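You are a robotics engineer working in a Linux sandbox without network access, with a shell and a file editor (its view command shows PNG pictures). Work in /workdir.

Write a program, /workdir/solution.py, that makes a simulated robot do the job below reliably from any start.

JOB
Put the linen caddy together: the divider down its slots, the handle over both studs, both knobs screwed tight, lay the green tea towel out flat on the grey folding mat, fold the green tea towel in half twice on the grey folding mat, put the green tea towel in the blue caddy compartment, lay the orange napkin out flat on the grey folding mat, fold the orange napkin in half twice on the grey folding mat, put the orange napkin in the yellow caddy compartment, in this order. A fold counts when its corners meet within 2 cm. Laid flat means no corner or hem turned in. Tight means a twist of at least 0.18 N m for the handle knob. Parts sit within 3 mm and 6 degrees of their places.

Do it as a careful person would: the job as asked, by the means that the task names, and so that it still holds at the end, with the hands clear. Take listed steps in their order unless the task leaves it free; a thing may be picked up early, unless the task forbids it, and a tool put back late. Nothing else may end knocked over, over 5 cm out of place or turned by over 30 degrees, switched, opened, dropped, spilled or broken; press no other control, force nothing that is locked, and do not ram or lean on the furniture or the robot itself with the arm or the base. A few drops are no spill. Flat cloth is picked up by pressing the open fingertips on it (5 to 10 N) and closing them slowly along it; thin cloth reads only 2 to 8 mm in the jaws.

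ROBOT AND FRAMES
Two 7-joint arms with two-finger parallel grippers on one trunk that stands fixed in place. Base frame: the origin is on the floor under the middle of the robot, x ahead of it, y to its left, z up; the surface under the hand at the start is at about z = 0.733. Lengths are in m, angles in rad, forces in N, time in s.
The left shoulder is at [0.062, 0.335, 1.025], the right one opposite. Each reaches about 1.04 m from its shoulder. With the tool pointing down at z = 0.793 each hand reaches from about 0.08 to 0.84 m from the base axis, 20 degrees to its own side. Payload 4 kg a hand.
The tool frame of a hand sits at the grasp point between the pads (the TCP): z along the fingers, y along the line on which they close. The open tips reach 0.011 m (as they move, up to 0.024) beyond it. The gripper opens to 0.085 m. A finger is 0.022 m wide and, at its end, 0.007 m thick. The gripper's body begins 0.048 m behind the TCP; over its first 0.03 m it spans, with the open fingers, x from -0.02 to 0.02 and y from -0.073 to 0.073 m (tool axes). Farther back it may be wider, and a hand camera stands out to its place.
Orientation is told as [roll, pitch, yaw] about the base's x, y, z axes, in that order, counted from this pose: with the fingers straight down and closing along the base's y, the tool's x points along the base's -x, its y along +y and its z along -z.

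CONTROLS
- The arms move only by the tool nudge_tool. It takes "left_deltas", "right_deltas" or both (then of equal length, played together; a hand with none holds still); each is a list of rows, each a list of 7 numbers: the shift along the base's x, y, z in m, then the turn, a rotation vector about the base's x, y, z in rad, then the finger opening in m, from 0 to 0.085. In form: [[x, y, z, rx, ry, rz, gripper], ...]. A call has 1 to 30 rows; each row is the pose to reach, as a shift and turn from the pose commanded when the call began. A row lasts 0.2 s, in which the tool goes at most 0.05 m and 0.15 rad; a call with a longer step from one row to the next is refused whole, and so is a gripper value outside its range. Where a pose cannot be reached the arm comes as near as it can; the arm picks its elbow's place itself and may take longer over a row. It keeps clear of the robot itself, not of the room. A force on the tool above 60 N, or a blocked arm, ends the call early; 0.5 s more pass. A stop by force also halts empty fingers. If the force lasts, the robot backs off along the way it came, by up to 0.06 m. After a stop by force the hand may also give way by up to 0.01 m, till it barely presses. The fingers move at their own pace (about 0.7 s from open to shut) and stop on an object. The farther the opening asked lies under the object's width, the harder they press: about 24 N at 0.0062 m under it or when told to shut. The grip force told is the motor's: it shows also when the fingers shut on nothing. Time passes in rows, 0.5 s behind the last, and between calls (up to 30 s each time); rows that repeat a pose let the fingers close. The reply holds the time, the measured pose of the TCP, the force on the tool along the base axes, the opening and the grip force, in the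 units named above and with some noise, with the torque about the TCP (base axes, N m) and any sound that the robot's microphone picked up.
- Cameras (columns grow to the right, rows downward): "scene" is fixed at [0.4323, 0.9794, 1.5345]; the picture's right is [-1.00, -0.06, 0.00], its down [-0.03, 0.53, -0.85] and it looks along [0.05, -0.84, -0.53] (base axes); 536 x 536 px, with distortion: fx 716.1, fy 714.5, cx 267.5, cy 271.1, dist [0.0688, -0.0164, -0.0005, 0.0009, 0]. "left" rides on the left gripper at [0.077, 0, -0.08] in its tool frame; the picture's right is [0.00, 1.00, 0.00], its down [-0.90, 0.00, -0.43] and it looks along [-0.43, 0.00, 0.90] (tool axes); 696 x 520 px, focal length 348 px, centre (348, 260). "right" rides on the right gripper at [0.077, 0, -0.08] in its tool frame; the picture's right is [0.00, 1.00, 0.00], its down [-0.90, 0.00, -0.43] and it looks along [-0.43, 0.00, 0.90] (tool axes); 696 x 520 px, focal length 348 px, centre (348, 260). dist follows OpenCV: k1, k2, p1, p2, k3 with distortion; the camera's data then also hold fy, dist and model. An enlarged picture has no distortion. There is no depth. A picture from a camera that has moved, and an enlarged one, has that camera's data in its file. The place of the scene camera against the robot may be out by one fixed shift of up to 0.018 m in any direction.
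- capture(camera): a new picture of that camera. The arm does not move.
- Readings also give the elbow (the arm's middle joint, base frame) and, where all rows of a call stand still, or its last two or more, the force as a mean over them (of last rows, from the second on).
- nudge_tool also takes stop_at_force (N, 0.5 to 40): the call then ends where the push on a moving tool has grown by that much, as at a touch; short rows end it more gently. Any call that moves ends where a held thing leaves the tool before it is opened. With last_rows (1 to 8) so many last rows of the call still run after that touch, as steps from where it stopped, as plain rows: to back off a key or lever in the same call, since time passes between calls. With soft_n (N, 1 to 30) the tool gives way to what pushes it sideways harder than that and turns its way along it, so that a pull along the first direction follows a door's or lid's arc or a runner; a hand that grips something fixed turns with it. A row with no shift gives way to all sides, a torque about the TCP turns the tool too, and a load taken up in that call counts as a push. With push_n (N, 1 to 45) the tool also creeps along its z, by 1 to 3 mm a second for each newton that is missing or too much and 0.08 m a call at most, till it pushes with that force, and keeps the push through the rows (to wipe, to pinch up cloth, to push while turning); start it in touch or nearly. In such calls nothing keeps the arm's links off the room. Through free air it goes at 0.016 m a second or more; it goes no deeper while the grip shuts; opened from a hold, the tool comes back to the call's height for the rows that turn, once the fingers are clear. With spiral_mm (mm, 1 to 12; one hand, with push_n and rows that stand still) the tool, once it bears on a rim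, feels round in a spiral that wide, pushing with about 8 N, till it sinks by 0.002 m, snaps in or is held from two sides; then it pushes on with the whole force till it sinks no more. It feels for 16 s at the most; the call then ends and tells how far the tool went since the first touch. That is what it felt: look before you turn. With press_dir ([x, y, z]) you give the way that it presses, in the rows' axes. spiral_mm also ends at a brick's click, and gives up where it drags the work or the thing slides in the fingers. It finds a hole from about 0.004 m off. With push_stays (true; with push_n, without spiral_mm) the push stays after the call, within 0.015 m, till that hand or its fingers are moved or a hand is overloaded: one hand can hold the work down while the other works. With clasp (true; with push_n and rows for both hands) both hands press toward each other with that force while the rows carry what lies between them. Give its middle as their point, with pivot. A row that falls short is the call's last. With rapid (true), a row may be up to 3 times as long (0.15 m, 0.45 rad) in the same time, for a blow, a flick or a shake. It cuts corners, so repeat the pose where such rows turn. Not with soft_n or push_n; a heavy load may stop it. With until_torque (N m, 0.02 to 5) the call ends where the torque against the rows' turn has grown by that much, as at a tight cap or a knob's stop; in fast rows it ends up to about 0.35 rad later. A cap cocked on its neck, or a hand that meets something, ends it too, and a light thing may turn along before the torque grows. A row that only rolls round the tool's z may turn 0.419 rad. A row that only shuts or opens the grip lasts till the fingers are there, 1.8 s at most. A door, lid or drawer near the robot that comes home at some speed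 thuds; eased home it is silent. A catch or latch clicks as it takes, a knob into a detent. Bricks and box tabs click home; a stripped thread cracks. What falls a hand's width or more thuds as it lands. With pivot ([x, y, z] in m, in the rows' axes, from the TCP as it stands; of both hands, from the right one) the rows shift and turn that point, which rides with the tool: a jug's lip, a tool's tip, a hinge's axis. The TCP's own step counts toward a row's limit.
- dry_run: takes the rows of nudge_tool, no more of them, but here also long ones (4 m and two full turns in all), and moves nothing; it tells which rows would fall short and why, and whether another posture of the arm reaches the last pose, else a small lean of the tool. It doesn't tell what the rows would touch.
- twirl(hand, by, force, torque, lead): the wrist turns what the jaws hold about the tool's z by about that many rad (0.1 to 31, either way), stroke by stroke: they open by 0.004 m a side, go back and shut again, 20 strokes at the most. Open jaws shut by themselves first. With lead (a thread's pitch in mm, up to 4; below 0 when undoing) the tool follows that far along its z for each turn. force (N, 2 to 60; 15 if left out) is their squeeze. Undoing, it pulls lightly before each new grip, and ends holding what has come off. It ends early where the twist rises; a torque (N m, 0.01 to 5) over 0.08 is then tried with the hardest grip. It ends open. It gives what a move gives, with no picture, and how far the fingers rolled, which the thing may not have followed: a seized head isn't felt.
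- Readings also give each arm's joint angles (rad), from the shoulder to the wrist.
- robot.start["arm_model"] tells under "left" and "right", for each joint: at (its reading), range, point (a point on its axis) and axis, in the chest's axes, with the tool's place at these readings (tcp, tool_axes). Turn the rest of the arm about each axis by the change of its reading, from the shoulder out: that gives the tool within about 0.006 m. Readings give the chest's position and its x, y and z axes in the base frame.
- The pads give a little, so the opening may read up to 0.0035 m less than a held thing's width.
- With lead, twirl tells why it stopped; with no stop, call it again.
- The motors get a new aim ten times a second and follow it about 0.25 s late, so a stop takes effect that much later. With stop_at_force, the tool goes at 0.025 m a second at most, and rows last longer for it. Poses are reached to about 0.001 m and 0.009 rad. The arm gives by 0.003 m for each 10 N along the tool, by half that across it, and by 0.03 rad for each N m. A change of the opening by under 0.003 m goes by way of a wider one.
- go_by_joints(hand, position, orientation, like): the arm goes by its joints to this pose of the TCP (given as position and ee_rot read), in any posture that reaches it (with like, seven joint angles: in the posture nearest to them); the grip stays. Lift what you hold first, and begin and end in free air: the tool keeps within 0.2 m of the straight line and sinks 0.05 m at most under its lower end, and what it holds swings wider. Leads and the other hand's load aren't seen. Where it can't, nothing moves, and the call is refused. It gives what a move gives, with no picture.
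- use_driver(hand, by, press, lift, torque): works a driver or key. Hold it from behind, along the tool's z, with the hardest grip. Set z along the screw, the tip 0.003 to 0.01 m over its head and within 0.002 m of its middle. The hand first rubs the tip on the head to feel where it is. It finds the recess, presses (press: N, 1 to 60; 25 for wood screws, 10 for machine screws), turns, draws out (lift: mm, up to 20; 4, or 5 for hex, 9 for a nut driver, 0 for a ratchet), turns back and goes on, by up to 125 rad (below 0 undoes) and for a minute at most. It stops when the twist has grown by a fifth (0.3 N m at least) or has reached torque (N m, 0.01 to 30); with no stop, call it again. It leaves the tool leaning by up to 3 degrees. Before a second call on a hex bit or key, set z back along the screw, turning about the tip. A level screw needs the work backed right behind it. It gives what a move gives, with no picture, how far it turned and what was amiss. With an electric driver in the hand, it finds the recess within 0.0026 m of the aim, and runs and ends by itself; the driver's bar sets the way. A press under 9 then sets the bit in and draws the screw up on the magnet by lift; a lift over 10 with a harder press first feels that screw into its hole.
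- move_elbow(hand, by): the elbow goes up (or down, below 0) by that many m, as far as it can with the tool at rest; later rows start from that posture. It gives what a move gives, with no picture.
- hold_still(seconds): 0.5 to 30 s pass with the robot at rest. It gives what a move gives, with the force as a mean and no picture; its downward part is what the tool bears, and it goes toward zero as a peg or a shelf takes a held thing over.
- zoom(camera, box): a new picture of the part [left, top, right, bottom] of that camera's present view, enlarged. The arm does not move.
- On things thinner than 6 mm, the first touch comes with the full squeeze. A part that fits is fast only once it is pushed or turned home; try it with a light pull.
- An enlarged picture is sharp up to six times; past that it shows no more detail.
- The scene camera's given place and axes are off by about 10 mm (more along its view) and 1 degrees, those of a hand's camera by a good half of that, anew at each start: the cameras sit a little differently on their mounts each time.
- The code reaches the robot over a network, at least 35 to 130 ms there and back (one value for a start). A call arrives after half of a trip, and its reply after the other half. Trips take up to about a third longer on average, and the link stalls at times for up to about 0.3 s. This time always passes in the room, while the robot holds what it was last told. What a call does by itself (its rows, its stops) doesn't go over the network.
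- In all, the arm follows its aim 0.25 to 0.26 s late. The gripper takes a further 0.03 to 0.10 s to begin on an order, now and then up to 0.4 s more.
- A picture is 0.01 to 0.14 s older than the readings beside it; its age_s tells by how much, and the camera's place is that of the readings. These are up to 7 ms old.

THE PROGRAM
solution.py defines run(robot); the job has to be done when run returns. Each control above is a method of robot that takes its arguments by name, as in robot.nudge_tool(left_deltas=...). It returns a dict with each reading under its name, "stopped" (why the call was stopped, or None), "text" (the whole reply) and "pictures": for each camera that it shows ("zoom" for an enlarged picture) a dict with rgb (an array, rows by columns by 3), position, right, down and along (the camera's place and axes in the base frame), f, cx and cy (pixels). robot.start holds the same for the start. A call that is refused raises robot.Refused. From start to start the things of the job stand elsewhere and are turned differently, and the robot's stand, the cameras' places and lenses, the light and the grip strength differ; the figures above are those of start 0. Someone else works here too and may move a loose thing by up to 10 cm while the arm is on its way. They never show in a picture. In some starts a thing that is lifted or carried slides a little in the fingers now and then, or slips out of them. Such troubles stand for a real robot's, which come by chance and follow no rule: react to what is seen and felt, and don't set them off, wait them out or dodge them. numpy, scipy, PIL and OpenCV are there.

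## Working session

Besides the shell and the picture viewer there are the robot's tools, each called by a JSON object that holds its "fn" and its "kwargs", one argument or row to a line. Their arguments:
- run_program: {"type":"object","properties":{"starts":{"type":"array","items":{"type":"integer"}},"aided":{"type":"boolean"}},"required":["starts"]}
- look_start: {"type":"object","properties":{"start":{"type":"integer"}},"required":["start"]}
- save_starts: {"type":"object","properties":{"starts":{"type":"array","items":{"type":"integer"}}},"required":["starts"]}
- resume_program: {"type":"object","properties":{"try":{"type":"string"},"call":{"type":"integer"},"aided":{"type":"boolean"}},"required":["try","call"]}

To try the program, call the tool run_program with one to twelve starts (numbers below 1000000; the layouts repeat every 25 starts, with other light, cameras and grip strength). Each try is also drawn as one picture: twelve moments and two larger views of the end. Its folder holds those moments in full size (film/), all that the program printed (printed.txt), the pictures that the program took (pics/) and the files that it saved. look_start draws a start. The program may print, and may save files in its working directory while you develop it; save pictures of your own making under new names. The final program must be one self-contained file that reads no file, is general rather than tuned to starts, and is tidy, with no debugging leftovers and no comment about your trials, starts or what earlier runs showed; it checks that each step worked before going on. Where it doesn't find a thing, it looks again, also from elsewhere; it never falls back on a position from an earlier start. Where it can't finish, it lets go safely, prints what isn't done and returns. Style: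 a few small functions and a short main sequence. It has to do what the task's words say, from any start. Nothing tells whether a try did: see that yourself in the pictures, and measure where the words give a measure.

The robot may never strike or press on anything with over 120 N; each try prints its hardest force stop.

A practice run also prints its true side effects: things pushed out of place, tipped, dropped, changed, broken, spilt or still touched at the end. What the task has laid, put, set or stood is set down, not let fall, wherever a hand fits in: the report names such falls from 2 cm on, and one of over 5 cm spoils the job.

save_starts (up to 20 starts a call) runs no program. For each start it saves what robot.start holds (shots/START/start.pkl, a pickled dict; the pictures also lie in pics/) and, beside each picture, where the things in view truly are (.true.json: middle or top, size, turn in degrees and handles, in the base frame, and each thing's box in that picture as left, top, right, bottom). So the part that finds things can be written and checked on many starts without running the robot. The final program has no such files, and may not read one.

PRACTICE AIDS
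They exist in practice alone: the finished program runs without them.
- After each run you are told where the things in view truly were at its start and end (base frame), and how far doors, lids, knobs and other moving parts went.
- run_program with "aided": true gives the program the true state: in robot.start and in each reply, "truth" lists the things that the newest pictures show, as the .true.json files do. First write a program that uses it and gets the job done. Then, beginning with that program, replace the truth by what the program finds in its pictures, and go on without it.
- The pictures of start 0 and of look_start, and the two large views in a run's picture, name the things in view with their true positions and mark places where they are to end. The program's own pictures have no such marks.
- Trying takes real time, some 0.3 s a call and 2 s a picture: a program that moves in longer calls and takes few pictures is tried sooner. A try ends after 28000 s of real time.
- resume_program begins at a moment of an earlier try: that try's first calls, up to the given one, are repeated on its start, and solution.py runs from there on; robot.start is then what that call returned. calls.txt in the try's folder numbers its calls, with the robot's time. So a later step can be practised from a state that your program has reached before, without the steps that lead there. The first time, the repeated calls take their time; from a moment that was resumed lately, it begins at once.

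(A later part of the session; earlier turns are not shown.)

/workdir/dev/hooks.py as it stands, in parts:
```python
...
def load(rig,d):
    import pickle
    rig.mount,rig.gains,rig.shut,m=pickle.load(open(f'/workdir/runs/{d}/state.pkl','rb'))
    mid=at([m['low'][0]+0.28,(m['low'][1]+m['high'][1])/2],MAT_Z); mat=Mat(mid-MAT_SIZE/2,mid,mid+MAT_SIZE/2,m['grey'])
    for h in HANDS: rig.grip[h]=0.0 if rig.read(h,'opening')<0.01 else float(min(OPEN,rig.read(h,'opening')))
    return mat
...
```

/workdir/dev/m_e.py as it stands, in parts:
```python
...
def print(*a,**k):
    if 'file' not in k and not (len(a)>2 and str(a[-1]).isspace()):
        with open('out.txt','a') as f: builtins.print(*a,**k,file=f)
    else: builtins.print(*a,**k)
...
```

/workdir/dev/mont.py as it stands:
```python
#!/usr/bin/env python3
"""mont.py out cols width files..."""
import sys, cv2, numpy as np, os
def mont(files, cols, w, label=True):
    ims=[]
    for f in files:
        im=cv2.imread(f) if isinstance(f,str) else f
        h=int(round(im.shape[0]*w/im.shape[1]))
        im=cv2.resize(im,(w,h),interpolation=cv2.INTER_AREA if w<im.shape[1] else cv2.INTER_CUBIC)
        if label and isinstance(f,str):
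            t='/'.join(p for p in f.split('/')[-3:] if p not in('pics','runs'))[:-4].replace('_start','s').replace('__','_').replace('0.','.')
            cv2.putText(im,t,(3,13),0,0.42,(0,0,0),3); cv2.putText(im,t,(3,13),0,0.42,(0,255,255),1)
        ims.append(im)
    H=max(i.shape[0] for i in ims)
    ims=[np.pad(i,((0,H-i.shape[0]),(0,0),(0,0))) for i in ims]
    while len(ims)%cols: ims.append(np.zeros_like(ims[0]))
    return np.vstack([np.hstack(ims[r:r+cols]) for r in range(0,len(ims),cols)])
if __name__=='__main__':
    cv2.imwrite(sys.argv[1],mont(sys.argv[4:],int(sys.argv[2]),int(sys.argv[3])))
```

```bash
cd /workdir && cat src/c_caddy.py
```

```text
# ---------------------------------------------------------------- finding the things on the table

Mat, MAT_SIZE = namedtuple("Mat", "low middle high grey"), np.array([0.56, 0.45, 0])
FLOOR_Z, STUD_Z, STUD_SPAN, SLOT_FROM_END = 0.736, 0.868, 0.234, 0.254
LEAST_TURN = 25  # rad that a knob must have run down its stud before a stiff twist means that it is tight
# Colour, length, width, top when lying on the mat, and the TCP's height to take it, once it has entered and when seated.
Part = namedtuple("Part", "name colour length width top take_z enter_z seat_z")
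DIVIDER = Part("divider", "red", 0.212, 0.015, 0.789, 0.782, 0.893, 0.785)
HANDLE = Part("handle", "mint", 0.264, 0.026, 0.749, 0.758, 0.9, 0.875)
KNOB = Part("knob", None, 0.03, 0.03, 0.748, 0.760, 0.903, 0.8985)
PROBES = sorted(((along, across) for along in range(-3, 4) for across in (-1, 0, 1)), key=lambda p: np.hypot(*p))
OVERVIEWS = (([0.56, -0.3, MAT_Z], 0.45), ([0.5, -0.3, MAT_Z], np.pi), ([0.55, -0.25, MAT_Z], 1.5 * np.pi),
             ([0.55, -0.5, MAT_Z], 0.5 * np.pi))


def search(rig, name, find):
    """What find makes of the first overview in which it finds anything."""
    for point, yaw in OVERVIEWS:
        found = find(rig.look(RIGHT, np.array(point), 0.55, yaw))
        if found is not None:
            return found
    raise Failed(f"the {name} is nowhere to be seen")


def table_plan(view, z):
    return Plan(view, np.array([0.55, -0.3, z]), 0.55, 0.002)


def mat_in(view):
    """The mat: the largest even grey patch. Its colour comes with it."""
    plan = table_plan(view, MAT_Z)
    shade = np.log(plan.rgb + 1)
    dull = plan.seen & (np.ptp(shade, axis=2) < 0.2)
    dull[:, :200] = dull[:, 400:] = dull[:200] = dull[350:] = False
    grey = np.median(plan.rgb[dull], axis=0)
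    shade = cv2.blur(shade - np.log(grey + 1), (3, 3))
    for outline in plan.outlines(opened((np.ptp(shade, axis=2) < 0.07) & (np.abs(shade[..., 1] + 0.1) < 0.35), 6))[:1]:
        low, high = np.percentile(outline, [3, 97], axis=0)
        if 0.45 < high[0] - low[0] < MAT_SIZE[0] + 0.03 and abs(high[1] - low[1] - MAT_SIZE[1]) < 0.02:
            middle = at([low[0] + MAT_SIZE[0] / 2, (low[1] + high[1]) / 2], MAT_Z)  # the far edge may lie in shadow
            return Mat(middle - MAT_SIZE / 2, middle, middle + MAT_SIZE / 2, grey)
    return None


def floor_in(view, colour):
    plan = table_plan(view, FLOOR_Z)
    boxes = [Box(o) for o in plan.outlines(opened(coloured(plan.rgb, colour), 2))[:1]]
    return boxes[0] if boxes and boxes[0].width > 0.1 else None


def slot_in(view):
    """The middle of the strip between the caddy's two floors and the way along it."""
    blue, yellow = floor_in(view, "blue"), floor_in(view, "yellow")
    if blue is None or yellow is None:
        return None
    ways = [toward(heading(blue.along) + quarter * np.pi / 2) for quarter in range(4)]
    quarter = np.argmax(np.dot(ways, yellow.middle - blue.middle))
    end = blue.middle - ways[quarter] * (blue.width if quarter % 2 else blue.length) / 2
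    return end + ways[quarter] * SLOT_FROM_END, np.cross(UP, ways[quarter])


def find_stud(rig, near):
    near = at(near, STUD_Z)
    for height in (0.16, 0.15, 0.19):
        found = spot(rig.look(RIGHT, near, height, 0.5 * np.pi, 0), near, 0.0032, 0.02, by_colour=True)
        if found is not None and apart(found, near) < 0.005:
            return found
        near = near if found is None else found
    raise Failed("a stud is not to be seen")


def stud_places(rig):
    middle = search(rig, "caddy", slot_in)[0]
    slot = slot_in(rig.look(RIGHT, middle, 0.38, 0.5 * np.pi, 0.17))
    if slot is None:
        raise Failed("the caddy is not where it was seen")
    return [slot[0] + slot[1] * STUD_SPAN * end for end in (-0.5, 0.5)]


def part_in(plan, part, mat, near):
    """The box of the loose part nearest to a point, or None."""
    if part.colour:
        mask = closed(coloured(plan.rgb, part.colour), 2)
    else:
        value = plan.rgb.max(axis=2)
        mask = plan.seen & (value < 0.55 * cv2.medianBlur(np.uint8(value.clip(0, 255)), int(0.04 / plan.step) * 2 + 1))
        mask = binary_fill_holes(closed(mask, round(0.004 / plan.step)))
    boxes = [Box(o) for o in plan.outlines(opened(mask, round(0.003 / plan.step)))]
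    boxes = [b for b in boxes if -0.008 < b.length - part.length < 0.012 + 0.15 * part.length
             and b.width > 0.8 * part.width and np.all(b.middle[:2] > mat.low[:2] - [0.01, 0.0])
             and np.all(b.middle[:2] < mat.high[:2] + [0.01, 0.1])]
    return min(boxes, key=lambda b: apart(b.middle, near), default=None)


def holes_in(view, box):
    return [spot(view, box.middle + box.along * STUD_SPAN * end, 0.0045, 0.015) for end in (-0.5, 0.5)]


def find_part(rig, mat, part):
    return search(rig, part.name, lambda view: part_in(table_plan(view, part.top), part, mat, mat.middle))


def calibrate(rig, mat, hand):
    """Finds how the hand's camera sits on its mount from the handle's holes, seen from all round."""
    box = find_part(rig, mat, HANDLE)
    marks = np.array([box.middle + box.along * STUD_SPAN * end for end in (-0.5, 0.5)])
    rig.park(OTHER[hand])
    aim = min(marks, key=lambda m: apart(m, SHOULDER[hand] + 0.3 * AHEAD)) * 0.4 + box.middle * 0.6
    views, sightings = [], []
    for turn, height in ((0.5, 0.38), (1.7, 0.27), (2.9, 0.4), (4.1, 0.27), (5.3, 0.35)):
        views.append(rig.look(hand, aim, height, heading(aim - SHOULDER[hand]) + turn))
        sightings += [(len(views) - 1, m, views[-1].pixels(p)) for m, p in enumerate(holes_in(views[-1], box))
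                      if p is not None]
    rig.park(LEFT)
    mount, miss = fit_mount(views, sightings, marks) if len(sightings) > 5 else (None, np.inf)
    if miss > 0.6:
        raise Failed("the handle's holes were not seen well from all round")
    plans = [Plan(view, mat.middle, 0.2, 0.005) for view in views]
    grey = np.median(np.vstack([plan.rgb[plan.seen] for plan in plans]), axis=0)
    rig.mount[hand], rig.gains[hand] = mount, rig.gains[hand] * 125 / grey


# ---------------------------------------------------------------- putting the caddy together

def knob_yaw(rig, box, post, plan):
    """The yaw that keeps the hand and its camera off the caddy's post and the fingers off dark things."""
    def room(yaw):
        x, y = -toward(yaw), toward(yaw + np.pi / 2)
        corners = box.middle + np.array([0.095 * x, -0.065 * x, 0.06 * y, -0.06 * y, 0.08 * x + 0.04 * y, 0.08 * x - 0.04 * y])
        under = plan.rgb[plan.cells(box.middle + np.outer([-0.035, 0.035], y))].min() / np.median(plan.rgb)
        return min(apart(corners, post).min(), 0.06) + 0.1 * min(under, 0.6) - 0.001 * abs(yaw - np.pi / 2)
    return max(heading(box.middle - SHOULDER[RIGHT]) + np.arange(0.4, 5.9, 0.1), key=room)


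def take_part(rig, mat, part, post):
    """Picks the part up after a last look from close by. Gives the pose of the grip."""
    box = find_part(rig, mat, part)
    for _ in range(4):
        yaw = 0.5 * np.pi if part is KNOB else wrist_yaw(RIGHT, box.middle, heading(box.along), 1.5 * np.pi)
        view = rig.look(RIGHT, box.middle, 0.27, yaw, 0 if part is KNOB else 0.38)
        plan = Plan(view, box.middle, 0.25)
        aim, box = box, part_in(plan, part, mat, box.middle) or find_part(rig, mat, part)
        if apart(aim.middle, box.middle) < 0.015 and apart(rig.pose(RIGHT), box.middle) < 0.15:
            break
    if part is KNOB:
        yaw = knob_yaw(rig, box, post, plan)
    else:
        holes = holes_in(view, box) if part is HANDLE else [None]
        if all(h is not None for h in holes):
            box.middle, box.along = np.mean(holes, axis=0), unit(holes[1] - holes[0])
        yaw = wrist_yaw(RIGHT, box.middle, heading(box.along), yaw)
    grip = reaching(RIGHT, at(box.middle, part.take_z), yaw)
    rig.travel({RIGHT: shifted(grip, 0.045 * UP)}, part.width + 0.024)
    rig.settle(RIGHT, shifted(grip, 0.045 * UP))
    if rig.lower(RIGHT, part.take_z, 8) > part.take_z + 0.004:
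        raise Failed(f"the fingers met something on the way to the {part.name}")
    rig.settle(RIGHT, grip)
    rig.fingers([RIGHT], 0)
    if abs(rig.width(RIGHT) - part.width + 0.001) > 0.003:
        rig.fingers([RIGHT], OPEN)
        raise Failed(f"the {part.name} is not in the fingers")
    return rig.pose(RIGHT)


def feel_down(rig, start, z, force):
    """Lowers the held part to a height, trying a little to each side where it catches. True if it gets there."""
    for probe in PROBES:
        above = shifted(level(start, rig.pose(RIGHT)[2]), axes_of(start) @ np.r_[probe, -3] * [0.0013, 0.001, 0.0013])
        if any(probe):
            rig.go({RIGHT: [level(rig.pose(RIGHT), above[2]), above]}, speed=0.02)
            rig.settle(RIGHT, above)
        if rig.lower(RIGHT, z - 0.003, force, 0.008) < z:
            return True
    return False


def spiral_down(rig, start, z, force):
    """As feel_down, for a part that is held firmly enough to be pressed on."""
    for width in (3, 4):
        if rig.lower(RIGHT, z - 0.003, 2 * force) > z:
            rig.call("nudge_tool", right_deltas=[[0.0] * 7] * 2, push_n=8, spiral_mm=width)
        if rig.pose(RIGHT)[2] < z:
            return True
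        rig.go({RIGHT: [level(rig.pose(RIGHT), start[2]), start]})
    return False


def seat_part(rig, part, grip, place, yaw):
    """Lowers the held part into its place, or else lays it back."""
    pitch = grip[4:] @ toward(grip[3])[:2]
    over = pose(at(place, 0.914), yaw, pitch * toward(yaw))
    rig.travel({RIGHT: shifted(over, 0.015 * UP)}, clear=0.96)
    rig.settle(RIGHT, over)
    seated = ((spiral_down if part is KNOB else feel_down)(rig, over, part.enter_z, 1.5)
              and feel_down(rig, rig.pose(RIGHT), part.seat_z + 0.0025, 4.5)
              and abs(rig.lower(RIGHT, part.seat_z - 0.008, 6, 0.008) - part.seat_z) < 0.003)
    if not seated:
        rig.travel({RIGHT: shifted(grip, 0.03 * UP)}, clear=0.96)
        rig.lower(RIGHT, grip[2] - 0.005, 4)
    rig.fingers([RIGHT], part.width + 0.02)
    if not seated:
        raise Failed(f"the {part.name} did not go into its place")


def fit_bar(rig, mat, part):
    far, near = (find_stud(rig, place) for place in stud_places(rig))
    grip = take_part(rig, mat, part, near)
    middle = (far + near) / 2
    seat_part(rig, part, grip, middle, wrist_yaw(RIGHT, middle, heading(near - far), grip[3]))


def fit_knob(rig, mat, end):
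    places = stud_places(rig)
    stud = find_stud(rig, places[end])
    seat_part(rig, KNOB, take_part(rig, mat, KNOB, places[1]), stud, 2.6)


def tighten(rig):
    """Screws the knob between the fingers down till it is tight. One that binds on the way is backed off."""
    turned = 0
    for _ in range(10):
        reply = rig.call("twirl", hand=RIGHT, by=31, lead=1.0, torque=0.25)
        turned += abs(reply["fingers rolled"])
        if reply["stopped"] and turned < LEAST_TURN:
            turned -= abs(rig.call("twirl", hand=RIGHT, by=-min(turned + 0.1, 6), lead=-1.0)["fingers rolled"])
        elif "torque asked" in (reply["stopped"] or ""):
            return
    raise Failed("a knob does not get tight")


def assemble(rig, mat):
    for part in (DIVIDER, HANDLE):
        retry(5, fit_bar, rig, mat, part)
    for end in (0, 1):
        retry(5, fit_knob, rig, mat, end)
        tighten(rig)
```

```bash
cd /workdir && cat dev/hooks.py && cat dev/m_e.py && cat dev/build.sh dev/lg.sh dev/last.sh dev/recs.py && ls runs | tail -15
```

```text
import sys, time, traceback, functools; sys.path.insert(0,'/workdir/dev')
from util import Log
RB=None
def note(*a): RB.note(*a)
def start(robot):
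    global RB
    RB=Log(robot); return Rig(RB)
def finish(): print(round(time.time()-RB.t0),'s',' '*3000)
K=[0]
def save(rgb,tag):
    cv2.imwrite(f'v{K[0]:02d}_{tag}.png',np.uint8(np.clip(rgb,0,255))[...,::-1]); K[0]+=1
def TC(cloth): return np.array(RB.truth[cloth.name]['own_corners'])
import pickle
def draw(shape,cloth,tag,marks=()):
    pl=shape.plan; im=np.ascontiguousarray(np.uint8(pl.rgb.clip(0,255)))
    P=lambda p:tuple(int(c) for c in pl.cells(np.asarray(p))[::-1])
    for c in (shape.corners() if shape.stray()>0.025 else shape.quad()): cv2.line(im,P(c.tip-c.inward*0.005),P(c.tip-c.inward*0.025),(0,0,255),1)
    for c in marks: cv2.line(im,P(c.tip-c.inward*0.005),P(c.tip-c.inward*0.025),(255,255,0),3)
    if cloth.name in RB.truth:
        for c in TC(cloth): cv2.circle(im,P(c),4,(255,0,255),2)
        tag+=f"_o{RB.truth[cloth.name]['lies_open']:.2f}"
    tag+=f"_a{shape.area/cloth.width/cloth.length:.2f}"
    r,c=pl.cells(shape.middle); h=170; r=int(np.clip(r,h,len(im)-h)); c=int(np.clip(c,h,len(im)-h))
    pickle.dump(dict(outline=shape.outline,rgb=np.uint8(pl.rgb.clip(0,255)),corner=pl.corner,step=pl.step,truth=RB.truth.get(cloth.name),cloth=tuple(cloth)),open(f's{K[0]:02d}.pkl','wb'))
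    save(im[r-h:r+h,c-h:c+h],tag)
_gather=gather
WID={}
def gather(rig,slides,*a,**k):
    try: return _gather(rig,slides,*a,**k)
    finally:
        for hand in slides: WID[hand]=round(float(rig.width(hand))*1000,1); print(f'{hand[0]}{rig.width(hand)*1000:.1f}',end=' ')
_taut=pull_taut
def pull_taut(*a):
    r=_taut(*a); print(f't{r*100:.0f}',end=' '); return r
def quick(rig,seat=True):
    del PROBES[9:]
    """calibration and an aided assembly without screwing"""
    for h in HANDS: rig.park(h); rig.ease(h)
    mat=search(rig,'mat',mat_in); rig.gains[RIGHT]=125/mat.grey
    for h in (RIGHT,LEFT): retry(3,calibrate,rig,mat,h)
    rig.fingers(HANDS,0); rig.fingers(HANDS,0)
    for h in HANDS: rig.shut[h]=float(rig.read(h,'opening'))
    RB.f.write(f'# cal {rig.mount[RIGHT]*1000} {rig.gains[RIGHT]}\n')
    import pickle; pickle.dump((rig.mount,rig.gains,rig.shut,mat._asdict()),open('state.pkl','wb'))
    for part,n,dy in ((DIVIDER,'caddy divider',0),(HANDLE,'caddy handle',0),(KNOB,'handle knob0',-0.117),(KNOB,'handle knob1',0.117)):
        for k in range(4):
            if k or part is DIVIDER: rig.look(RIGHT,mat.middle-0.1*ASIDE,0.55,np.pi)
            if n not in RB.truth: break
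            t=RB.truth[n]; p=np.array(t['centre']); yaw=4.71 if part is KNOB else wrist_yaw(RIGHT,p,np.radians(t['yaw']),4.71)
            if p[1]<mat.low[1] or p[2]<0.7: break
            try:
                g=reaching(RIGHT,at(p,part.take_z if p[2]>0.75 or not k else 0.758),yaw); rig.travel({RIGHT:shifted(g,0.04*UP)},OPEN if t['tilt'] else part.width+0.024)
                if apart(RB.truth[n]['centre'],p)>0.002: continue
                rig.go({RIGHT:g}); rig.settle(RIGHT,g); rig.fingers([RIGHT],0)
                if rig.width(RIGHT)<0.005: raise Failed('empty')
                c=RB.truth['linen caddy']; a=np.radians(c['yaw']+90); place=np.array(c['centre'])+toward(a)*0.02+toward(a+np.pi/2)*dy
                if seat and k<2 and not t['tilt']: seat_part(rig,part,rig.pose(RIGHT),place,1.5*np.pi+a)
                else: rig.travel({RIGHT:reaching(RIGHT,np.array([mat.low[0]-0.07,-0.65,0.85]),4.71)}); rig.fingers([RIGHT],OPEN)
                break
            except Failed as e: print(n,str(e)[-40:])
    note('assembled')
    return mat
def load(rig,d):
    import pickle
    rig.mount,rig.gains,rig.shut,m=pickle.load(open(f'/workdir/runs/{d}/state.pkl','rb'))
    mid=at([m['low'][0]+0.28,(m['low'][1]+m['high'][1])/2],MAT_Z); mat=Mat(mid-MAT_SIZE/2,mid,mid+MAT_SIZE/2,m['grey'])
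    for h in HANDS: rig.grip[h]=0.0 if rig.read(h,'opening')<0.01 else float(min(OPEN,rig.read(h,'opening')))
    return mat
def snap(rig,point,size=0.05,cam='scene',tag=''):
    p=RB._r.start['pictures'].get('scene') if cam=='scene' and 'scene' in RB._r.start.get('pictures',{}) else None
    if p is None:
        if cam!='scene' or not hasattr(snap,'p'): p=RB.capture(camera=cam)['pictures'][cam]
        if cam=='scene': p=snap.p=getattr(snap,'p',p)
    l=np.array([p[k] for k in('right','down','along')])@(np.array(point)-p['position']); u=np.array([p['cx'],p['cy']])+p['f']*l[:2]/l[2]; r=max(p['f']*size/l[2],12)
    H,W=p['rgb'].shape[:2]; u=np.clip(u,r,[W-r,H-r])
    save(RB.zoom(camera=cam,box=[int(u[0]-r),int(u[1]-r),int(u[0]+r),int(u[1]+r)])['pictures']['zoom']['rgb'],f'{RB.n}{tag}')
_find=find_cloth
def meet(cloth):
    T=TC(cloth); D=np.linalg.norm(T[:,None]-T,axis=2); o=RB.truth[cloth.name]['lies_open']
    if D.max()<0.1: return f'_m{D.max()*1000:.0f}'
    m=np.sort(D,axis=1)[:,1]
    return f'_m{m[T[:,1].argmax()]*1000:.0f},{m[T[:,1].argmin()]*1000:.0f}' if m.max()<0.06 else ''
def find_cloth(rig,mat,cloth,near):
    s=_find(rig,mat,cloth,near)
    if cloth.name in RB.truth:
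        print(f"|{K[0]}@{RB.n} o{RB.truth[cloth.name]['lies_open']*100:.0f}{meet(cloth)}",end=' '); draw(s,cloth,meet(cloth))
    else: print(f"|{K[0]}@{RB.n}",end=' '); draw(s,cloth,'')
    return s
def auto(rig,run='042'):
    """loads the calibration of the try that this run resumes"""
    import glob,re
    p=list(RB.start['right_position']); t=RB.start['t']; best=None
    for f in glob.glob(f'/workdir/runs/{run}_start*/log.txt'):
        for l in open(f):
            m=re.match(r'\d+ t=([\d.]+).* R p(\[.*?\])',l)
            if m:
                e=abs(float(m.group(1))-t)*0.001+np.abs(np.array(eval(m.group(2)))-p).sum()
                if best is None or e<best[0]: best=(e,f.split('/')[-2])
    print(best[1]); return load(rig,best[1])
def tipsnap(rig,hand,tag='',size=0.04):
    p=rig.pose(hand); snap(rig,p[:3]+axes_of(p)[:,2]*TIP,size,hand,hand[0]+tag)
def ordered(cloth):
    T=TC(cloth); return [int(np.argmax(T@v)) for v in ([-1,1,0],[-1,-1,0],[1,-1,0],[1,1,0])]
def mm(v): return np.rint(np.asarray(v)*1000).astype(int).tolist()
def held(rig,cloth,h):
    p=rig.pose(h); A=axes_of(p); tip=p[:3]+A[:,2]*TIP; T=TC(cloth); return mm((T[np.argmin(np.linalg.norm(T-tip,axis=1))]-tip)@A)
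import json, random
def rec(**k):
    with open('rec.jsonl','a') as f: f.write(json.dumps(dict(k,n=RB.n,pic=K[0]-1,**VAR))+'\n')
def closeup(rig,cloth,point,tag):
    v=rig.look(RIGHT,point,0.3,np.pi/2,0.2); pl=Plan(v,point,0.14,0.0005)
    pickle.dump(dict(pic=v.picture,mount=rig.mount[RIGHT],gains=rig.gains[RIGHT],point=point,truth=RB.truth[cloth.name],cloth=tuple(cloth)),open(f'c{K[0]:02d}.pkl','wb'))
    save(pl.rgb,tag+meet(cloth))
def run(robot):
    rig=start(robot); random.seed(float(robot.start['right_position'][0])+time.time())
    try:
        mat=quick(rig)
        for cloth in (TOWEL,NAPKIN):
            near=mat.middle+0.25*ASIDE; floor=find_floor(rig,cloth)
            for ep in range(2):
                if time.time()-RB.t0>LIMIT: break
                VAR.update({k:random.choice(v) for k,v in CHOICES.items()}); inside=False
                def rel(k): T=TC(cloth)[o]; return mm(T[[3,2,1]]-T[0]) if k else mm([T[3]-T[0],T[2]-T[1]])
                def look(near,k,what):
                    w=dict(WID); shape=find_cloth(rig,mat,cloth,near)
                    rec(what=what,cloth=cloth.colour,ep=ep,rel=rel(k),m=meet(cloth),sides=mm(shape.sides()),stray=mm(shape.stray()),w=[w[h] for h in HANDS]); return shape
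                try:
                    k0=K[0]; shape=lay_flat(rig,mat,cloth,near); o=ordered(cloth); print('FLAT',end=' ')
                    rec(what='flat',cloth=cloth.colour,ep=ep,looks=K[0]-k0,o=RB.truth[cloth.name]['lies_open'],top=mm(RB.truth[cloth.name]['top_z']-MAT_Z),rel=mm(TC(cloth)[o]-[c.point for c in shape.quad()]),sides=mm(shape.sides()))
                    shape=look(fold(rig,mat,shape,VAR['open1'],0.014),0,'f1')
                    shape=look(slide(rig,mat,shape,at([max(0.47,mat.low[0]+0.185),mat.middle[1]+0.05],MAT_Z),np.pi/2),0,'s1')
                    shape=look(fold(rig,mat,shape,VAR['open2'],VAR['inset']),1,'f2'); near=shape.middle; closeup(rig,cloth,at(near,MAT_Z+0.005),'F')
                    if np.abs(rel(1)).max()<40:
                        shape=look(slide(rig,mat,shape,at([floor.middle[0],mat.low[1]+0.17],MAT_Z),-np.pi/2),1,'s2')
                        stow(rig,mat,shape,floor); inside=True; closeup(rig,cloth,floor.middle+0.005*UP,'IN'); print('IN',meet(cloth))
                        rec(what='in',cloth=cloth.colour,ep=ep,rel=rel(1),m=meet(cloth),w=WID[RIGHT],top=mm(RB.truth[cloth.name]['top_z']-FLOOR_Z),at=mm(TC(cloth).mean(0)-floor.middle))
                        if ep==0: near=retry(3,take_out,rig,mat,cloth,floor)
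                    elif ep: 
                        shape=look(slide(rig,mat,shape,at([floor.middle[0],mat.low[1]+0.17],MAT_Z),-np.pi/2),1,'s2'); stow(rig,mat,shape,floor)
                except Failed as e:
                    print('FAILED',RB.n,e); rec(what='fail',why=str(e)); retry(3,set_down,rig,mat,cloth); near=mat.middle
                    if ep or inside: raise
    except Exception: traceback.print_exc(file=sys.stdout,limit=-1)
    finish()
import builtins
def print(*a,**k):
    if 'file' not in k and not (len(a)>2 and str(a[-1]).isspace()):
        with open('out.txt','a') as f: builtins.print(*a,**k,file=f)
    else: builtins.print(*a,**k)
LIMIT=2300
CHOICES=dict(open1=[0.044,0.052],open2=[0.045,0.052,0.084],inset=[0.013,0.024],high=[True,False],stow_in=[0.025,0.04],stow_up=[0.0,0.03])
#!/bin/bash
# build.sh [devmain.py] : concatenates src into solution.py (with the dev main if given)
cd /workdir
cat src/[a-y]_*.py > solution.py
[ -f src/z_main.py ] && cat src/z_main.py >> solution.py
[ -n "$1" ] && cat dev/hooks.py $1 >> solution.py
python -m py_compile solution.py
#!/bin/bash
# lg.sh run from to
awk -v a=$2 -v b=$3 '$1>=a && $1<=b' /workdir/runs/$1/log.txt | sed -E "s/ M\[[^]]*\]//g; s/ q7=[-0-9.]*//g; s/nudge_tool //; s/_deltas//g; s/\([0-9.]*s\)//; s/\{'left_mean force[^}]*\}//; s/ t=[0-9.]*//; s/([0-9]\.[0-9]{3})[0-9]/\1/g; s/0\././g; s/'//g; s/  */ /g" | cut -c1-${W:-230}
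#!/bin/bash
# last.sh n cols width : prints and montages the newest n runs
cd /workdir
ds=$(ls -dt runs/* | head -${1:-1} | sort -V)
for d in $ds; do echo $d; sed "s/, /,/g; s/  */ /g" $d/printed.txt | cut -c1-${W:-260}; done
f=$(for d in $ds; do ls $d/v*.png 2>/dev/null; done)
[ -n "$f" ] && dev/mont.py view/a.png ${2:-4} ${3:-420} $f
date
#!/usr/bin/env python3
import sys,json,glob
run,what=sys.argv[1:3]; keys=sys.argv[3].split(','); rows=[]
for f in sorted(glob.glob(f'/workdir/runs/{run}_start*/rec.jsonl')):
    for l in open(f):
        r=json.loads(l)
        if r['what']==what: rows.append([str(r.get(k)).replace(' ','').replace('0.0','.0') for k in keys]+[f.split('start')[1].split('/')[0]+f":{r['pic']}@{r['n']}"])
for r in sorted(rows): print(*r)
076_start11
077_start11
078_start11
079_start0
079_start1
079_start13
079_start18
079_start2
079_start20
079_start3
079_start4
079_start5
079_start6
079_start7
079_start9
```

```bash
cd /workdir && dev/recs.py 079 f2 open2,inset,cloth,ep,w,m,rel,sides; echo; dev/recs.py 079 s1 cloth,ep,rel | awk '{printf "%s; ", $0}'; echo; dev/recs.py 079 in stow_in,stow_up,cloth,w,m,rel; pip list 2>/dev/null | awk '{printf "%s ", $1}'; which gcc g++ cc clang
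```

```text
.045 .013 green 0 [3.5,2.1]  [[48,90,9],[162,77,9],[110,20,4]] [224,152,205,117] 3:7@207
.045 .013 green 0 [5.5,6.7] _m13 [[-5,-4,-10],[-5,-3,-11],[3,-7,-10]] [205,147,203,146] 13:15@359
.045 .013 orange 1 [2.4,6.3] _m80 [[-46,60,0],[-44,60,0],[1,-5,0]] [185,177,144,192] 13:41@659
.052 .013 green 1 [3.1,5.5] _m38 [[-19,5,-2],[13,-1,2],[18,-3,1]] [204,165,201,143] 20:34@455
.052 .013 orange 0 [8.8,2.4] _m21 [[-8,-3,-2],[-7,3,-2],[2,15,-2]] [148,155,151,168] 18:49@700
.052 .013 orange 1 [2.3,3.3] _m27 [[1,-1,-6],[3,-5,-6],[26,-3,-6]] [160,163,153,152] 20:55@692
.052 .013 orange 1 [2.4,1.8]  [[82,90,0],[96,74,-1],[125,-9,-1]] [154,147,161,137] 2:59@872
.052 .024 green 0 [2.0,8.1] _m26 [[-24,9,4],[-23,9,2],[-20,15,-2]] [211,154,203,149] 18:13@292
.052 .024 green 0 [5.7,5.4] _m27 [[-7,-4,-6],[-8,-5,-9],[16,-17,-9]] [215,147,203,146] 6:13@303
.052 .024 green 0 [7.7,8.1] _m16 [[-4,2,0],[0,-5,-7],[5,-6,-11]] [207,147,203,146] 9:11@242
.052 .024 green 1 [6.4,6.9] _m33 [[-17,3,0],[-22,25,2],[-16,24,0]] [225,142,208,159] 13:27@501
.052 .024 green 1 [7.9,4.3] _m17 [[-15,1,0],[-3,0,-9],[-4,5,-12]] [210,149,198,144] 18:23@407
.052 .024 orange 0 [1.9,2.5] _m14 [[-4,4,-4],[-9,6,-9],[1,-1,-9]] [159,153,153,160] 20:46@594
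.052 .024 orange 1 [7.3,2.7] _m33 [[-8,-2,-4],[0,9,2],[11,-20,-8]] [165,172,152,151] 4:52@738
.084 .013 green 1 [5.8,3.8] _m31 [[5,4,-3],[-25,3,-12],[-3,-5,-15]] [208,166,201,130] 6:35@625
.084 .013 orange 0 [2.5,2.6] _m19 [[0,3,-1],[-13,4,-2],[4,-4,-2]] [162,166,153,155] 2:50@766
.084 .024 green 0 [3.9,6.2] _m28 [[-5,4,-1],[-2,-5,-1],[16,-14,-3]] [219,154,198,132] 4:8@217
.084 .024 green 1 [3.5,8.3] _m22 [[-21,-7,3],[-18,4,0],[-15,-1,-6]] [202,152,197,138] 2:37@622
.084 .024 green 1 [6.9,8.5] _m3,41 [[55,93,0],[57,95,1],[40,10,0]] [220,151,207,169] 4:18@333
.084 .024 orange 1 [2.3,6.5] _m30 [[-7,17,2],[-19,23,-4],[-5,12,-4]] [175,174,149,155] 6:81@1243

green 0 [[-4,-3,-2],[5,-3,-7]] 18:12@275; green 0 [[-4,-3,-8],[1,-2,-2]] 13:14@342; green 0 [[1,-3,-5],[11,8,0]] 6:12@286; green 0 [[1,0,-2],[3,0,-8]] 4:7@200; green 0 [[3,-1,-2],[12,-12,-12]] 9:10@225; green 0 [[6,2,-4],[11,-10,-5]] 3:6@190; green 1 [[-10,-3,0],[-6,-1,-9]] 2:36@605; green 1 [[-4,0,-2],[-2,-1,-1]] 20:33@438; green 1 [[-7,0,-2],[-3,-3,-11]] 13:26@484; green 1 [[-9,-4,2],[-5,-9,-15]] 18:22@390; green 1 [[27,-8,5],[44,9,-12]] 4:17@316; green 1 [[8,3,0],[7,-1,-8]] 6:34@608; orange 0 [[-3,1,-1],[-3,0,0]] 18:48@683; orange 0 [[1,-1,0],[4,-1,-8]] 2:49@749; orange 0 [[6,-1,-1],[0,4,0]] 20:45@577; orange 1 [[-2,100,0],[-7,87,1]] 2:58@855; orange 1 [[-6,2,-5],[-7,-1,0]] 13:40@642; orange 1 [[14,-18,-2],[19,-2,-4]] 20:54@675; orange 1 [[5,-16,0],[12,15,6]] 4:51@721; orange 1 [[9,3,-3],[3,1,0]] 6:80@1224; 
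.025 .0 green 6.0 _m33 [[-15,17,-2],[-20,-15,3],[-21,-15,2]] 20:37@473
.025 .0 green 8.9 _m42 [[19,36,12],[19,35,10],[25,33,0]] 18:16@310
.025 .0 orange 1.6 _m61 [[26,46,4],[26,55,1],[19,42,0]] 20:49@612
.025 .03 green 7.3 _m20 [[-1,17,3],[-3,5,-9],[1,4,-12]] 18:26@425
.04 .0 green 10.5 _m31 [[1,-3,-9],[7,27,-12],[-5,22,-9]] 6:38@643
.04 .0 green 10.5 _m45 [[1,33,2],[20,40,3],[20,35,-1]] 13:30@519
.04 .0 green 4.0 _m21 [[-2,8,-9],[3,15,-8],[0,18,-10]] 13:18@377
.04 .0 green 5.0 _m23 [[5,12,-1],[-9,13,-2],[-17,6,-6]] 4:11@235
.04 .0 orange 2.3 _m25 [[9,13,1],[11,22,1],[10,20,-1]] 2:53@784
.04 .0 orange 7.0 _m30 [[-12,20,6],[-20,20,9],[-21,12,-6]] 18:52@718
.04 .03 green 3.2 _m26 [[0,23,5],[6,19,-7],[-2,24,-10]] 2:40@640
.04 .03 green 3.6 _m47 [[-8,10,18],[-23,13,28],[-34,13,29]] 9:14@260
.04 .03 green 7.1 _m23 [[-3,18,-5],[-4,19,-6],[-15,-1,-11]] 6:16@321
.04 .03 orange 2.5 _m13 [[1,5,-5],[-9,7,-6],[-8,-1,-10]] 20:58@710
.04 .03 orange 3.8 _m33 [[-9,17,-3],[2,2,-2],[-29,9,-9]] 4:55@756which: no gcc in (/usr/local/sbin:/usr/local/bin:/usr/sbin:/usr/bin:/sbin:/bin)
which: no g++ in (/usr/local/sbin:/usr/local/bin:/usr/sbin:/usr/bin:/sbin:/bin)
which: no cc in (/usr/local/sbin:/usr/local/bin:/usr/sbin:/usr/bin:/sbin:/bin)
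which: no clang in (/usr/local/sbin:/usr/local/bin:/usr/sbin:/usr/bin:/sbin:/bin)
```

```bash
cd /workdir && dev/mont.py view/a.png 5 330 $(ls runs/079_start*/v*_F_*.png runs/079_start*/v*_F.png 2>/dev/null) && python -c "
import pickle,glob
f=sorted(glob.glob('runs/079_start4/c*.pkl'))[0]
print(pickle.load(open(f,'rb'))['truth'])"
```

```text
{'name': 'green tea towel', 'centre': [0.505, -0.129, 0.738], 'corners': [[0.441, -0.017, 0.748], [0.433, -0.228, 0.736], [0.584, -0.228, 0.736], [0.567, -0.025, 0.734]], 'top_z': 0.759, 'own_corners': [[0.43, -0.219, 0.736], [0.433, -0.228, 0.736], [0.451, -0.237, 0.734], [0.435, -0.223, 0.737]], 'lies_open': 0.26}
```

View /workdir/view/a.png

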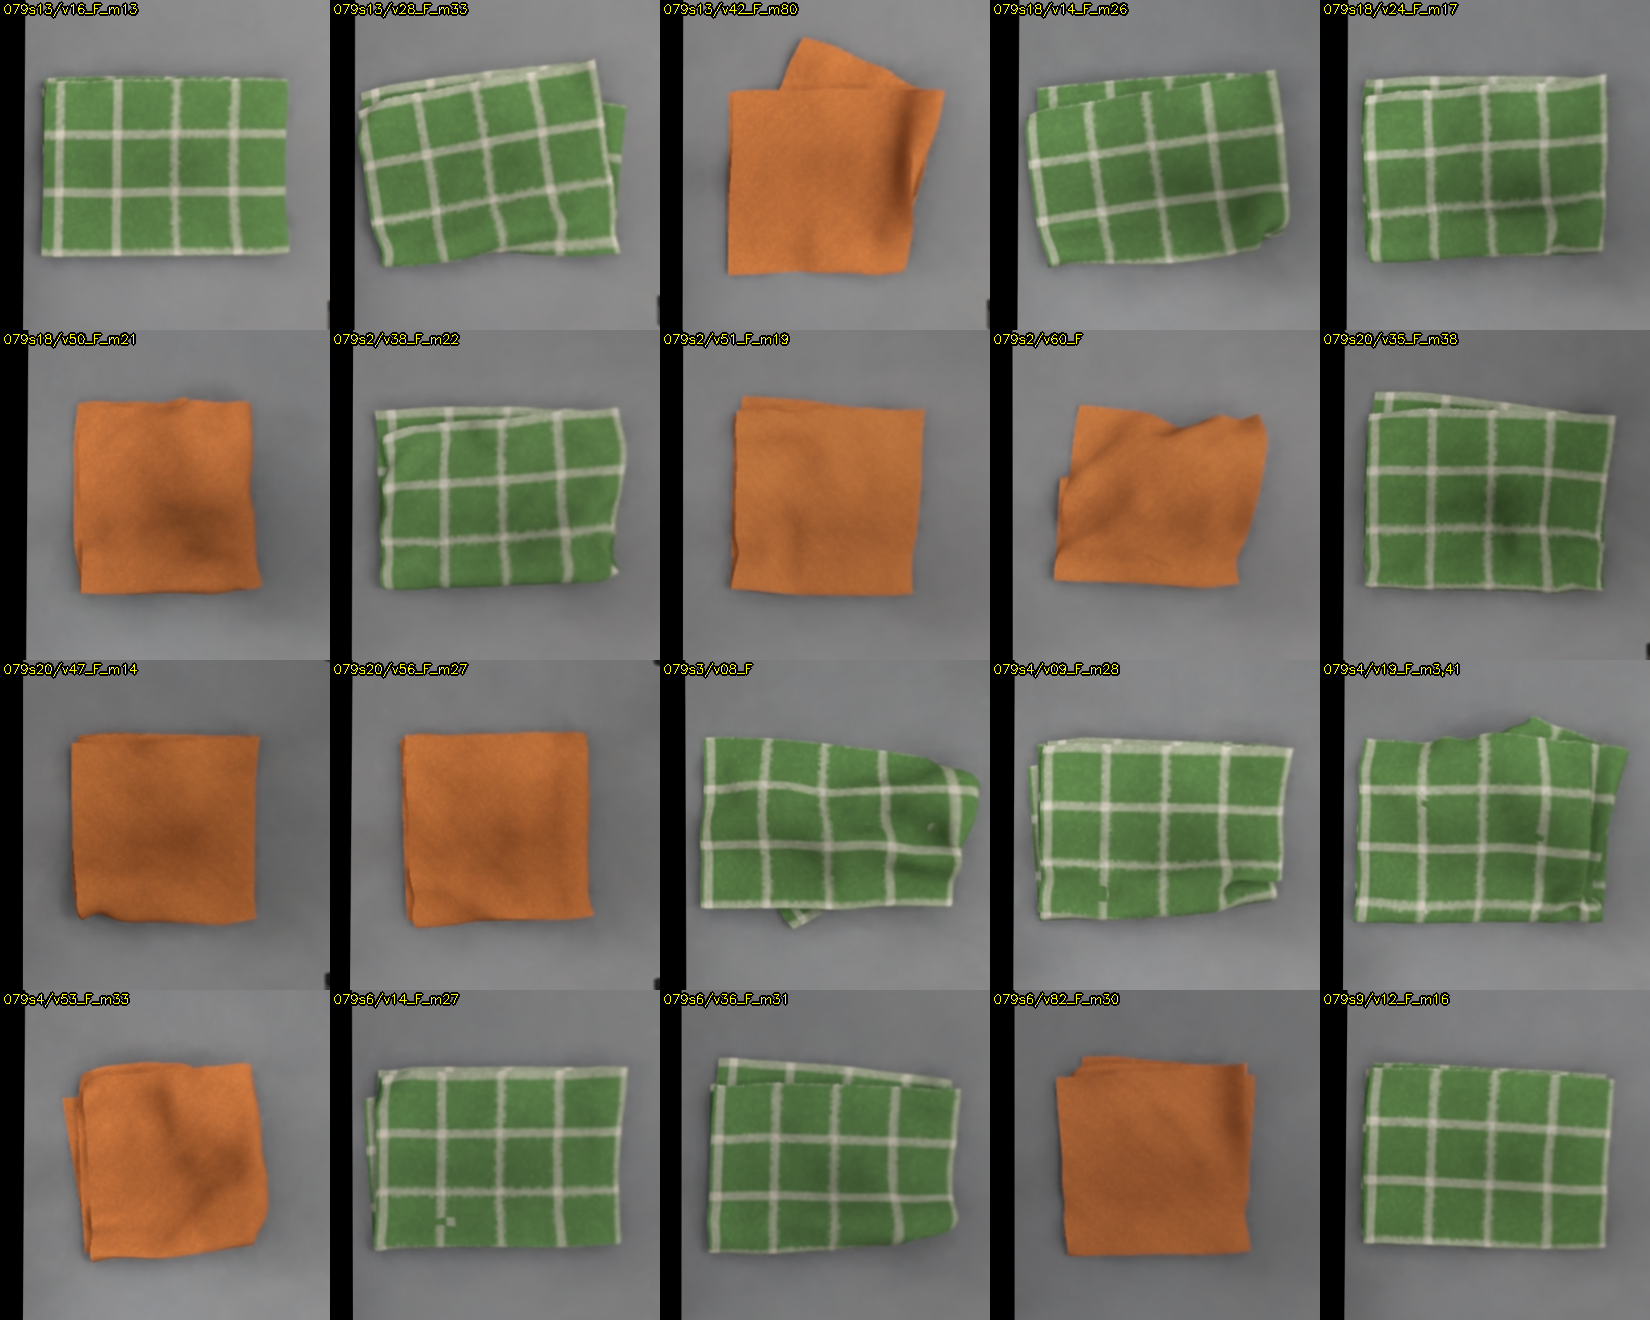

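```bash
cd /workdir && cat dev/m_f.py dev/util.py && W=260 dev/lg.sh 079_start4 201 217
```

```text
def run(robot):
    rig=start(robot)
    try:
        mat=auto(rig); rig.view(RIGHT)
        cloth=max((TOWEL,NAPKIN),key=lambda c:RB.truth.get(c.name,{}).get('lies_open',0))
        shape=find_cloth(rig,mat,cloth,np.array(RB.truth[cloth.name]['centre'])); o=ordered(cloth)
        def rel(k): T=TC(cloth)[o]; return mm(T[[3,2,1]]-T[0]) if k else mm([T[3]-T[0],T[2]-T[1]])
        def look(near,k):
            print(); shape=find_cloth(rig,mat,cloth,near)
            print(rel(k),'sides',mm(shape.sides()),end=' '); return shape
        shape=look(fold(rig,mat,shape,0.05,0.013),0)
        shape=look(slide(rig,mat,shape,at([max(0.47,mat.low[0]+0.185),mat.middle[1]+0.05],MAT_Z),np.pi/2),0); print()
        shape=look(fold(rig,mat,shape,0.06,0.02),1); snap(rig,shape.middle,0.13)
        floor=find_floor(rig,cloth)
        shape=look(slide(rig,mat,shape,at([floor.middle[0],mat.low[1]+0.17],MAT_Z),-np.pi/2),1)
        stow(rig,mat,shape,floor)
        v=rig.look(RIGHT,floor.middle,0.3,np.pi/2,0.2); save(Plan(v,floor.middle,0.14,0.0005).rgb,meet(cloth)); print('IN',meet(cloth),RB.truth[cloth.name]['top_z'],rel(1)); snap(rig,floor.middle,0.13)
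    except Exception: traceback.print_exc(file=sys.stdout,limit=-1)
    finish()
import time, numpy as np
np.set_printoptions(precision=4, suppress=True, linewidth=200)
class Log:
    """wraps robot; logs each call compactly"""
    def __init__(self, robot, level=1):
        self._r=robot; self.start=robot.start; self.Refused=robot.Refused; self.n=0; self.level=level
        self.truth={}; self._upd(robot.start); self.f=open('log.txt','w'); self.t0=time.time(); self.t=0
    def _upd(self,r):
        k=0
        for t in r.get('truth') or []:
            n=t['name']
            if n=='handle knob': n+=str(k); k+=1
            self.truth[n]=t
    def __getattr__(self,name):
        fn=getattr(self._r,name)
        def f(**a):
            t=time.time()
            try: r=fn(**a)
            except self.Refused as e:
                self.n+=1; print(self.n,name,'REFUSED',e,file=self.f,flush=True); raise
            self.n+=1; self._upd(r); self.t=r.get('t',self.t)
            hs=[h for h in('left','right') if h+'_deltas' in a or a.get('hand')==h]
            o={k:(len(v) if 'deltas' in k else (np.round(v,3).tolist() if not isinstance(v,(str,bool)) else v)) for k,v in a.items()}
            s=f"{self.n} t={self.t} ({time.time()-t:.1f}s) {name} {o}"
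            for h in hs:
                if h+'_position' in r: s+=f" | {h[0].upper()} p{r[h+'_position']} r{r[h+'_ee_rot']} F{r[h+'_contact_force']} M{r[h+'_moment']} o{r[h+'_opening']} g{r[h+'_grasp_force']} q7={r[h+'_joint angles'][6]}"
            std=('stopped','text','t','truth','pictures','taken','chest position','chest axes')
            ex={k:v for k,v in r.items() if k not in std and not any(k==h+'_'+w for h in('left','right') for w in('position','ee_rot','contact_force','moment','opening','grasp_force','joint angles','elbow')) and 'joints allow' not in k}
            if r['stopped']: s+=f" STOP:{r['stopped']}"
            if ex and name!='zoom': s+=f" {ex}"
            print(s.replace(', ',','),file=self.f,flush=True)
            return r
        return f
    def note(self,*a):
        print(f'[{self.n} t={self.t}]',*a); print('#',*a,file=self.f,flush=True)
201 {right: 11} | R p[.399,-.564,1.051] r[-.002,-.003,3.14] F[-.2,.8,.3] o.084 g.1
202 {left: 15} | L p[.482,-.033,.814] r[.002,-.097,-1.676] F[.6,-1.0,.8] o.083 g.1
203 {left: 3} | L p[.483,-.037,.774] r[-.004,-.105,-1.676] F[.1,-.3,-.4] o.083 g.0
204 {left: 1,stop_at_force: 3} | L p[.482,-.037,.746] r[-.002,-.1,-1.675] F[-.4,-.3,.3] o.083 g.3 STOP:stopped in row 1 (left hand): the force on the tool changed by as much as was asked; the commanded pose now lies on the rows line,as far along as the tool go
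205 {right: 14} | R p[.464,-.197,.816] r[.0,.005,1.461] F[.5,-.1,.0] o.084 g.2
206 {right: 3} | R p[.466,-.202,.774] r[-.003,-.004,1.462] F[-.6,.2,.0] o.084 g.2
207 {right: 1,stop_at_force: 3} | R p[.466,-.200,.746] r[-.002,-.002,1.47] F[.0,.8,.9] o.084 g.6 STOP:stopped in row 1 (right hand): the force on the tool changed by as much as was asked; the commanded pose now lies on the rows line,as far along as the tool go
208 {push_n: 8,left: 15,right: 15} | L p[.483,-.038,.759] r[.005,-.103,-1.674] F[-.7,-.7,6.9] o.004 g45.1 | R p[.467,-.200,.759] r[.004,-.007,1.463] F[-.1,-.6,6.6] o.006 g5.5 
209 {left: 3,right: 3} | L p[.482,-.035,.809] r[-.003,-.098,-1.682] F[-.9,-1.0,-.1] o.004 g45.3 | R p[.465,-.2,.812] r[.0,.002,1.468] F[1.1,1.2,.8] o.004 g44.6
210 {left: 11,right: 11} | L p[.293,-.042,.888] r[-.45,-.094,-1.548] F[-.8,-.4,-.2] o.003 g44.8 | R p[.293,-.201,.889] r[.445,-.002,1.572] F[.8,.1,.1] o.004 g44.2
211 {left: 11,right: 11} | L p[.243,-.037,.828] r[-.454,-.094,-1.548] F[.0,.0,-.6] o.003 g45.3 | R p[.244,-.199,.826] r[.454,.002,1.571] F[-.2,.6,-1.0] o.004 g44.3
212 {left: 14,right: 14} | L p[.551,-.036,.770] r[-.452,-.094,-1.548] F[-.1,-.8,-.4] o.003 g45.1 | R p[.55,-.203,.773] r[.456,.002,1.571] F[-.3,1.5,-.9] o.004 g44.9
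213 {left: 1,right: 1} | L p[.551,-.036,.770] r[-.452,-.099,-1.55] F[-.8,-.3,-.6] o.045 g.0 | R p[.55,-.203,.773] r[.454,.003,1.571] F[.3,-.3,.0] o.045 g.0 
214 {left: 2,right: 2} | L p[.577,-.029,.825] r[-.452,-.099,-1.548] F[-.1,1.7,-.8] o.045 g.0 | R p[.576,-.203,.827] r[.448,.001,1.571] F[.1,.4,.2] o.045 g.1
215 {left: 16} | L p[.362,.456,1.121] r[-.002,.0,-1.573] F[-.2,.5,.3] o.045 g.1
216 {right: 17} | R p[.550,-.129,1.147] r[.003,.002,-3.138] F[-.1,-.4,-.1] o.085 g.1
217 capture {camera: right}
```

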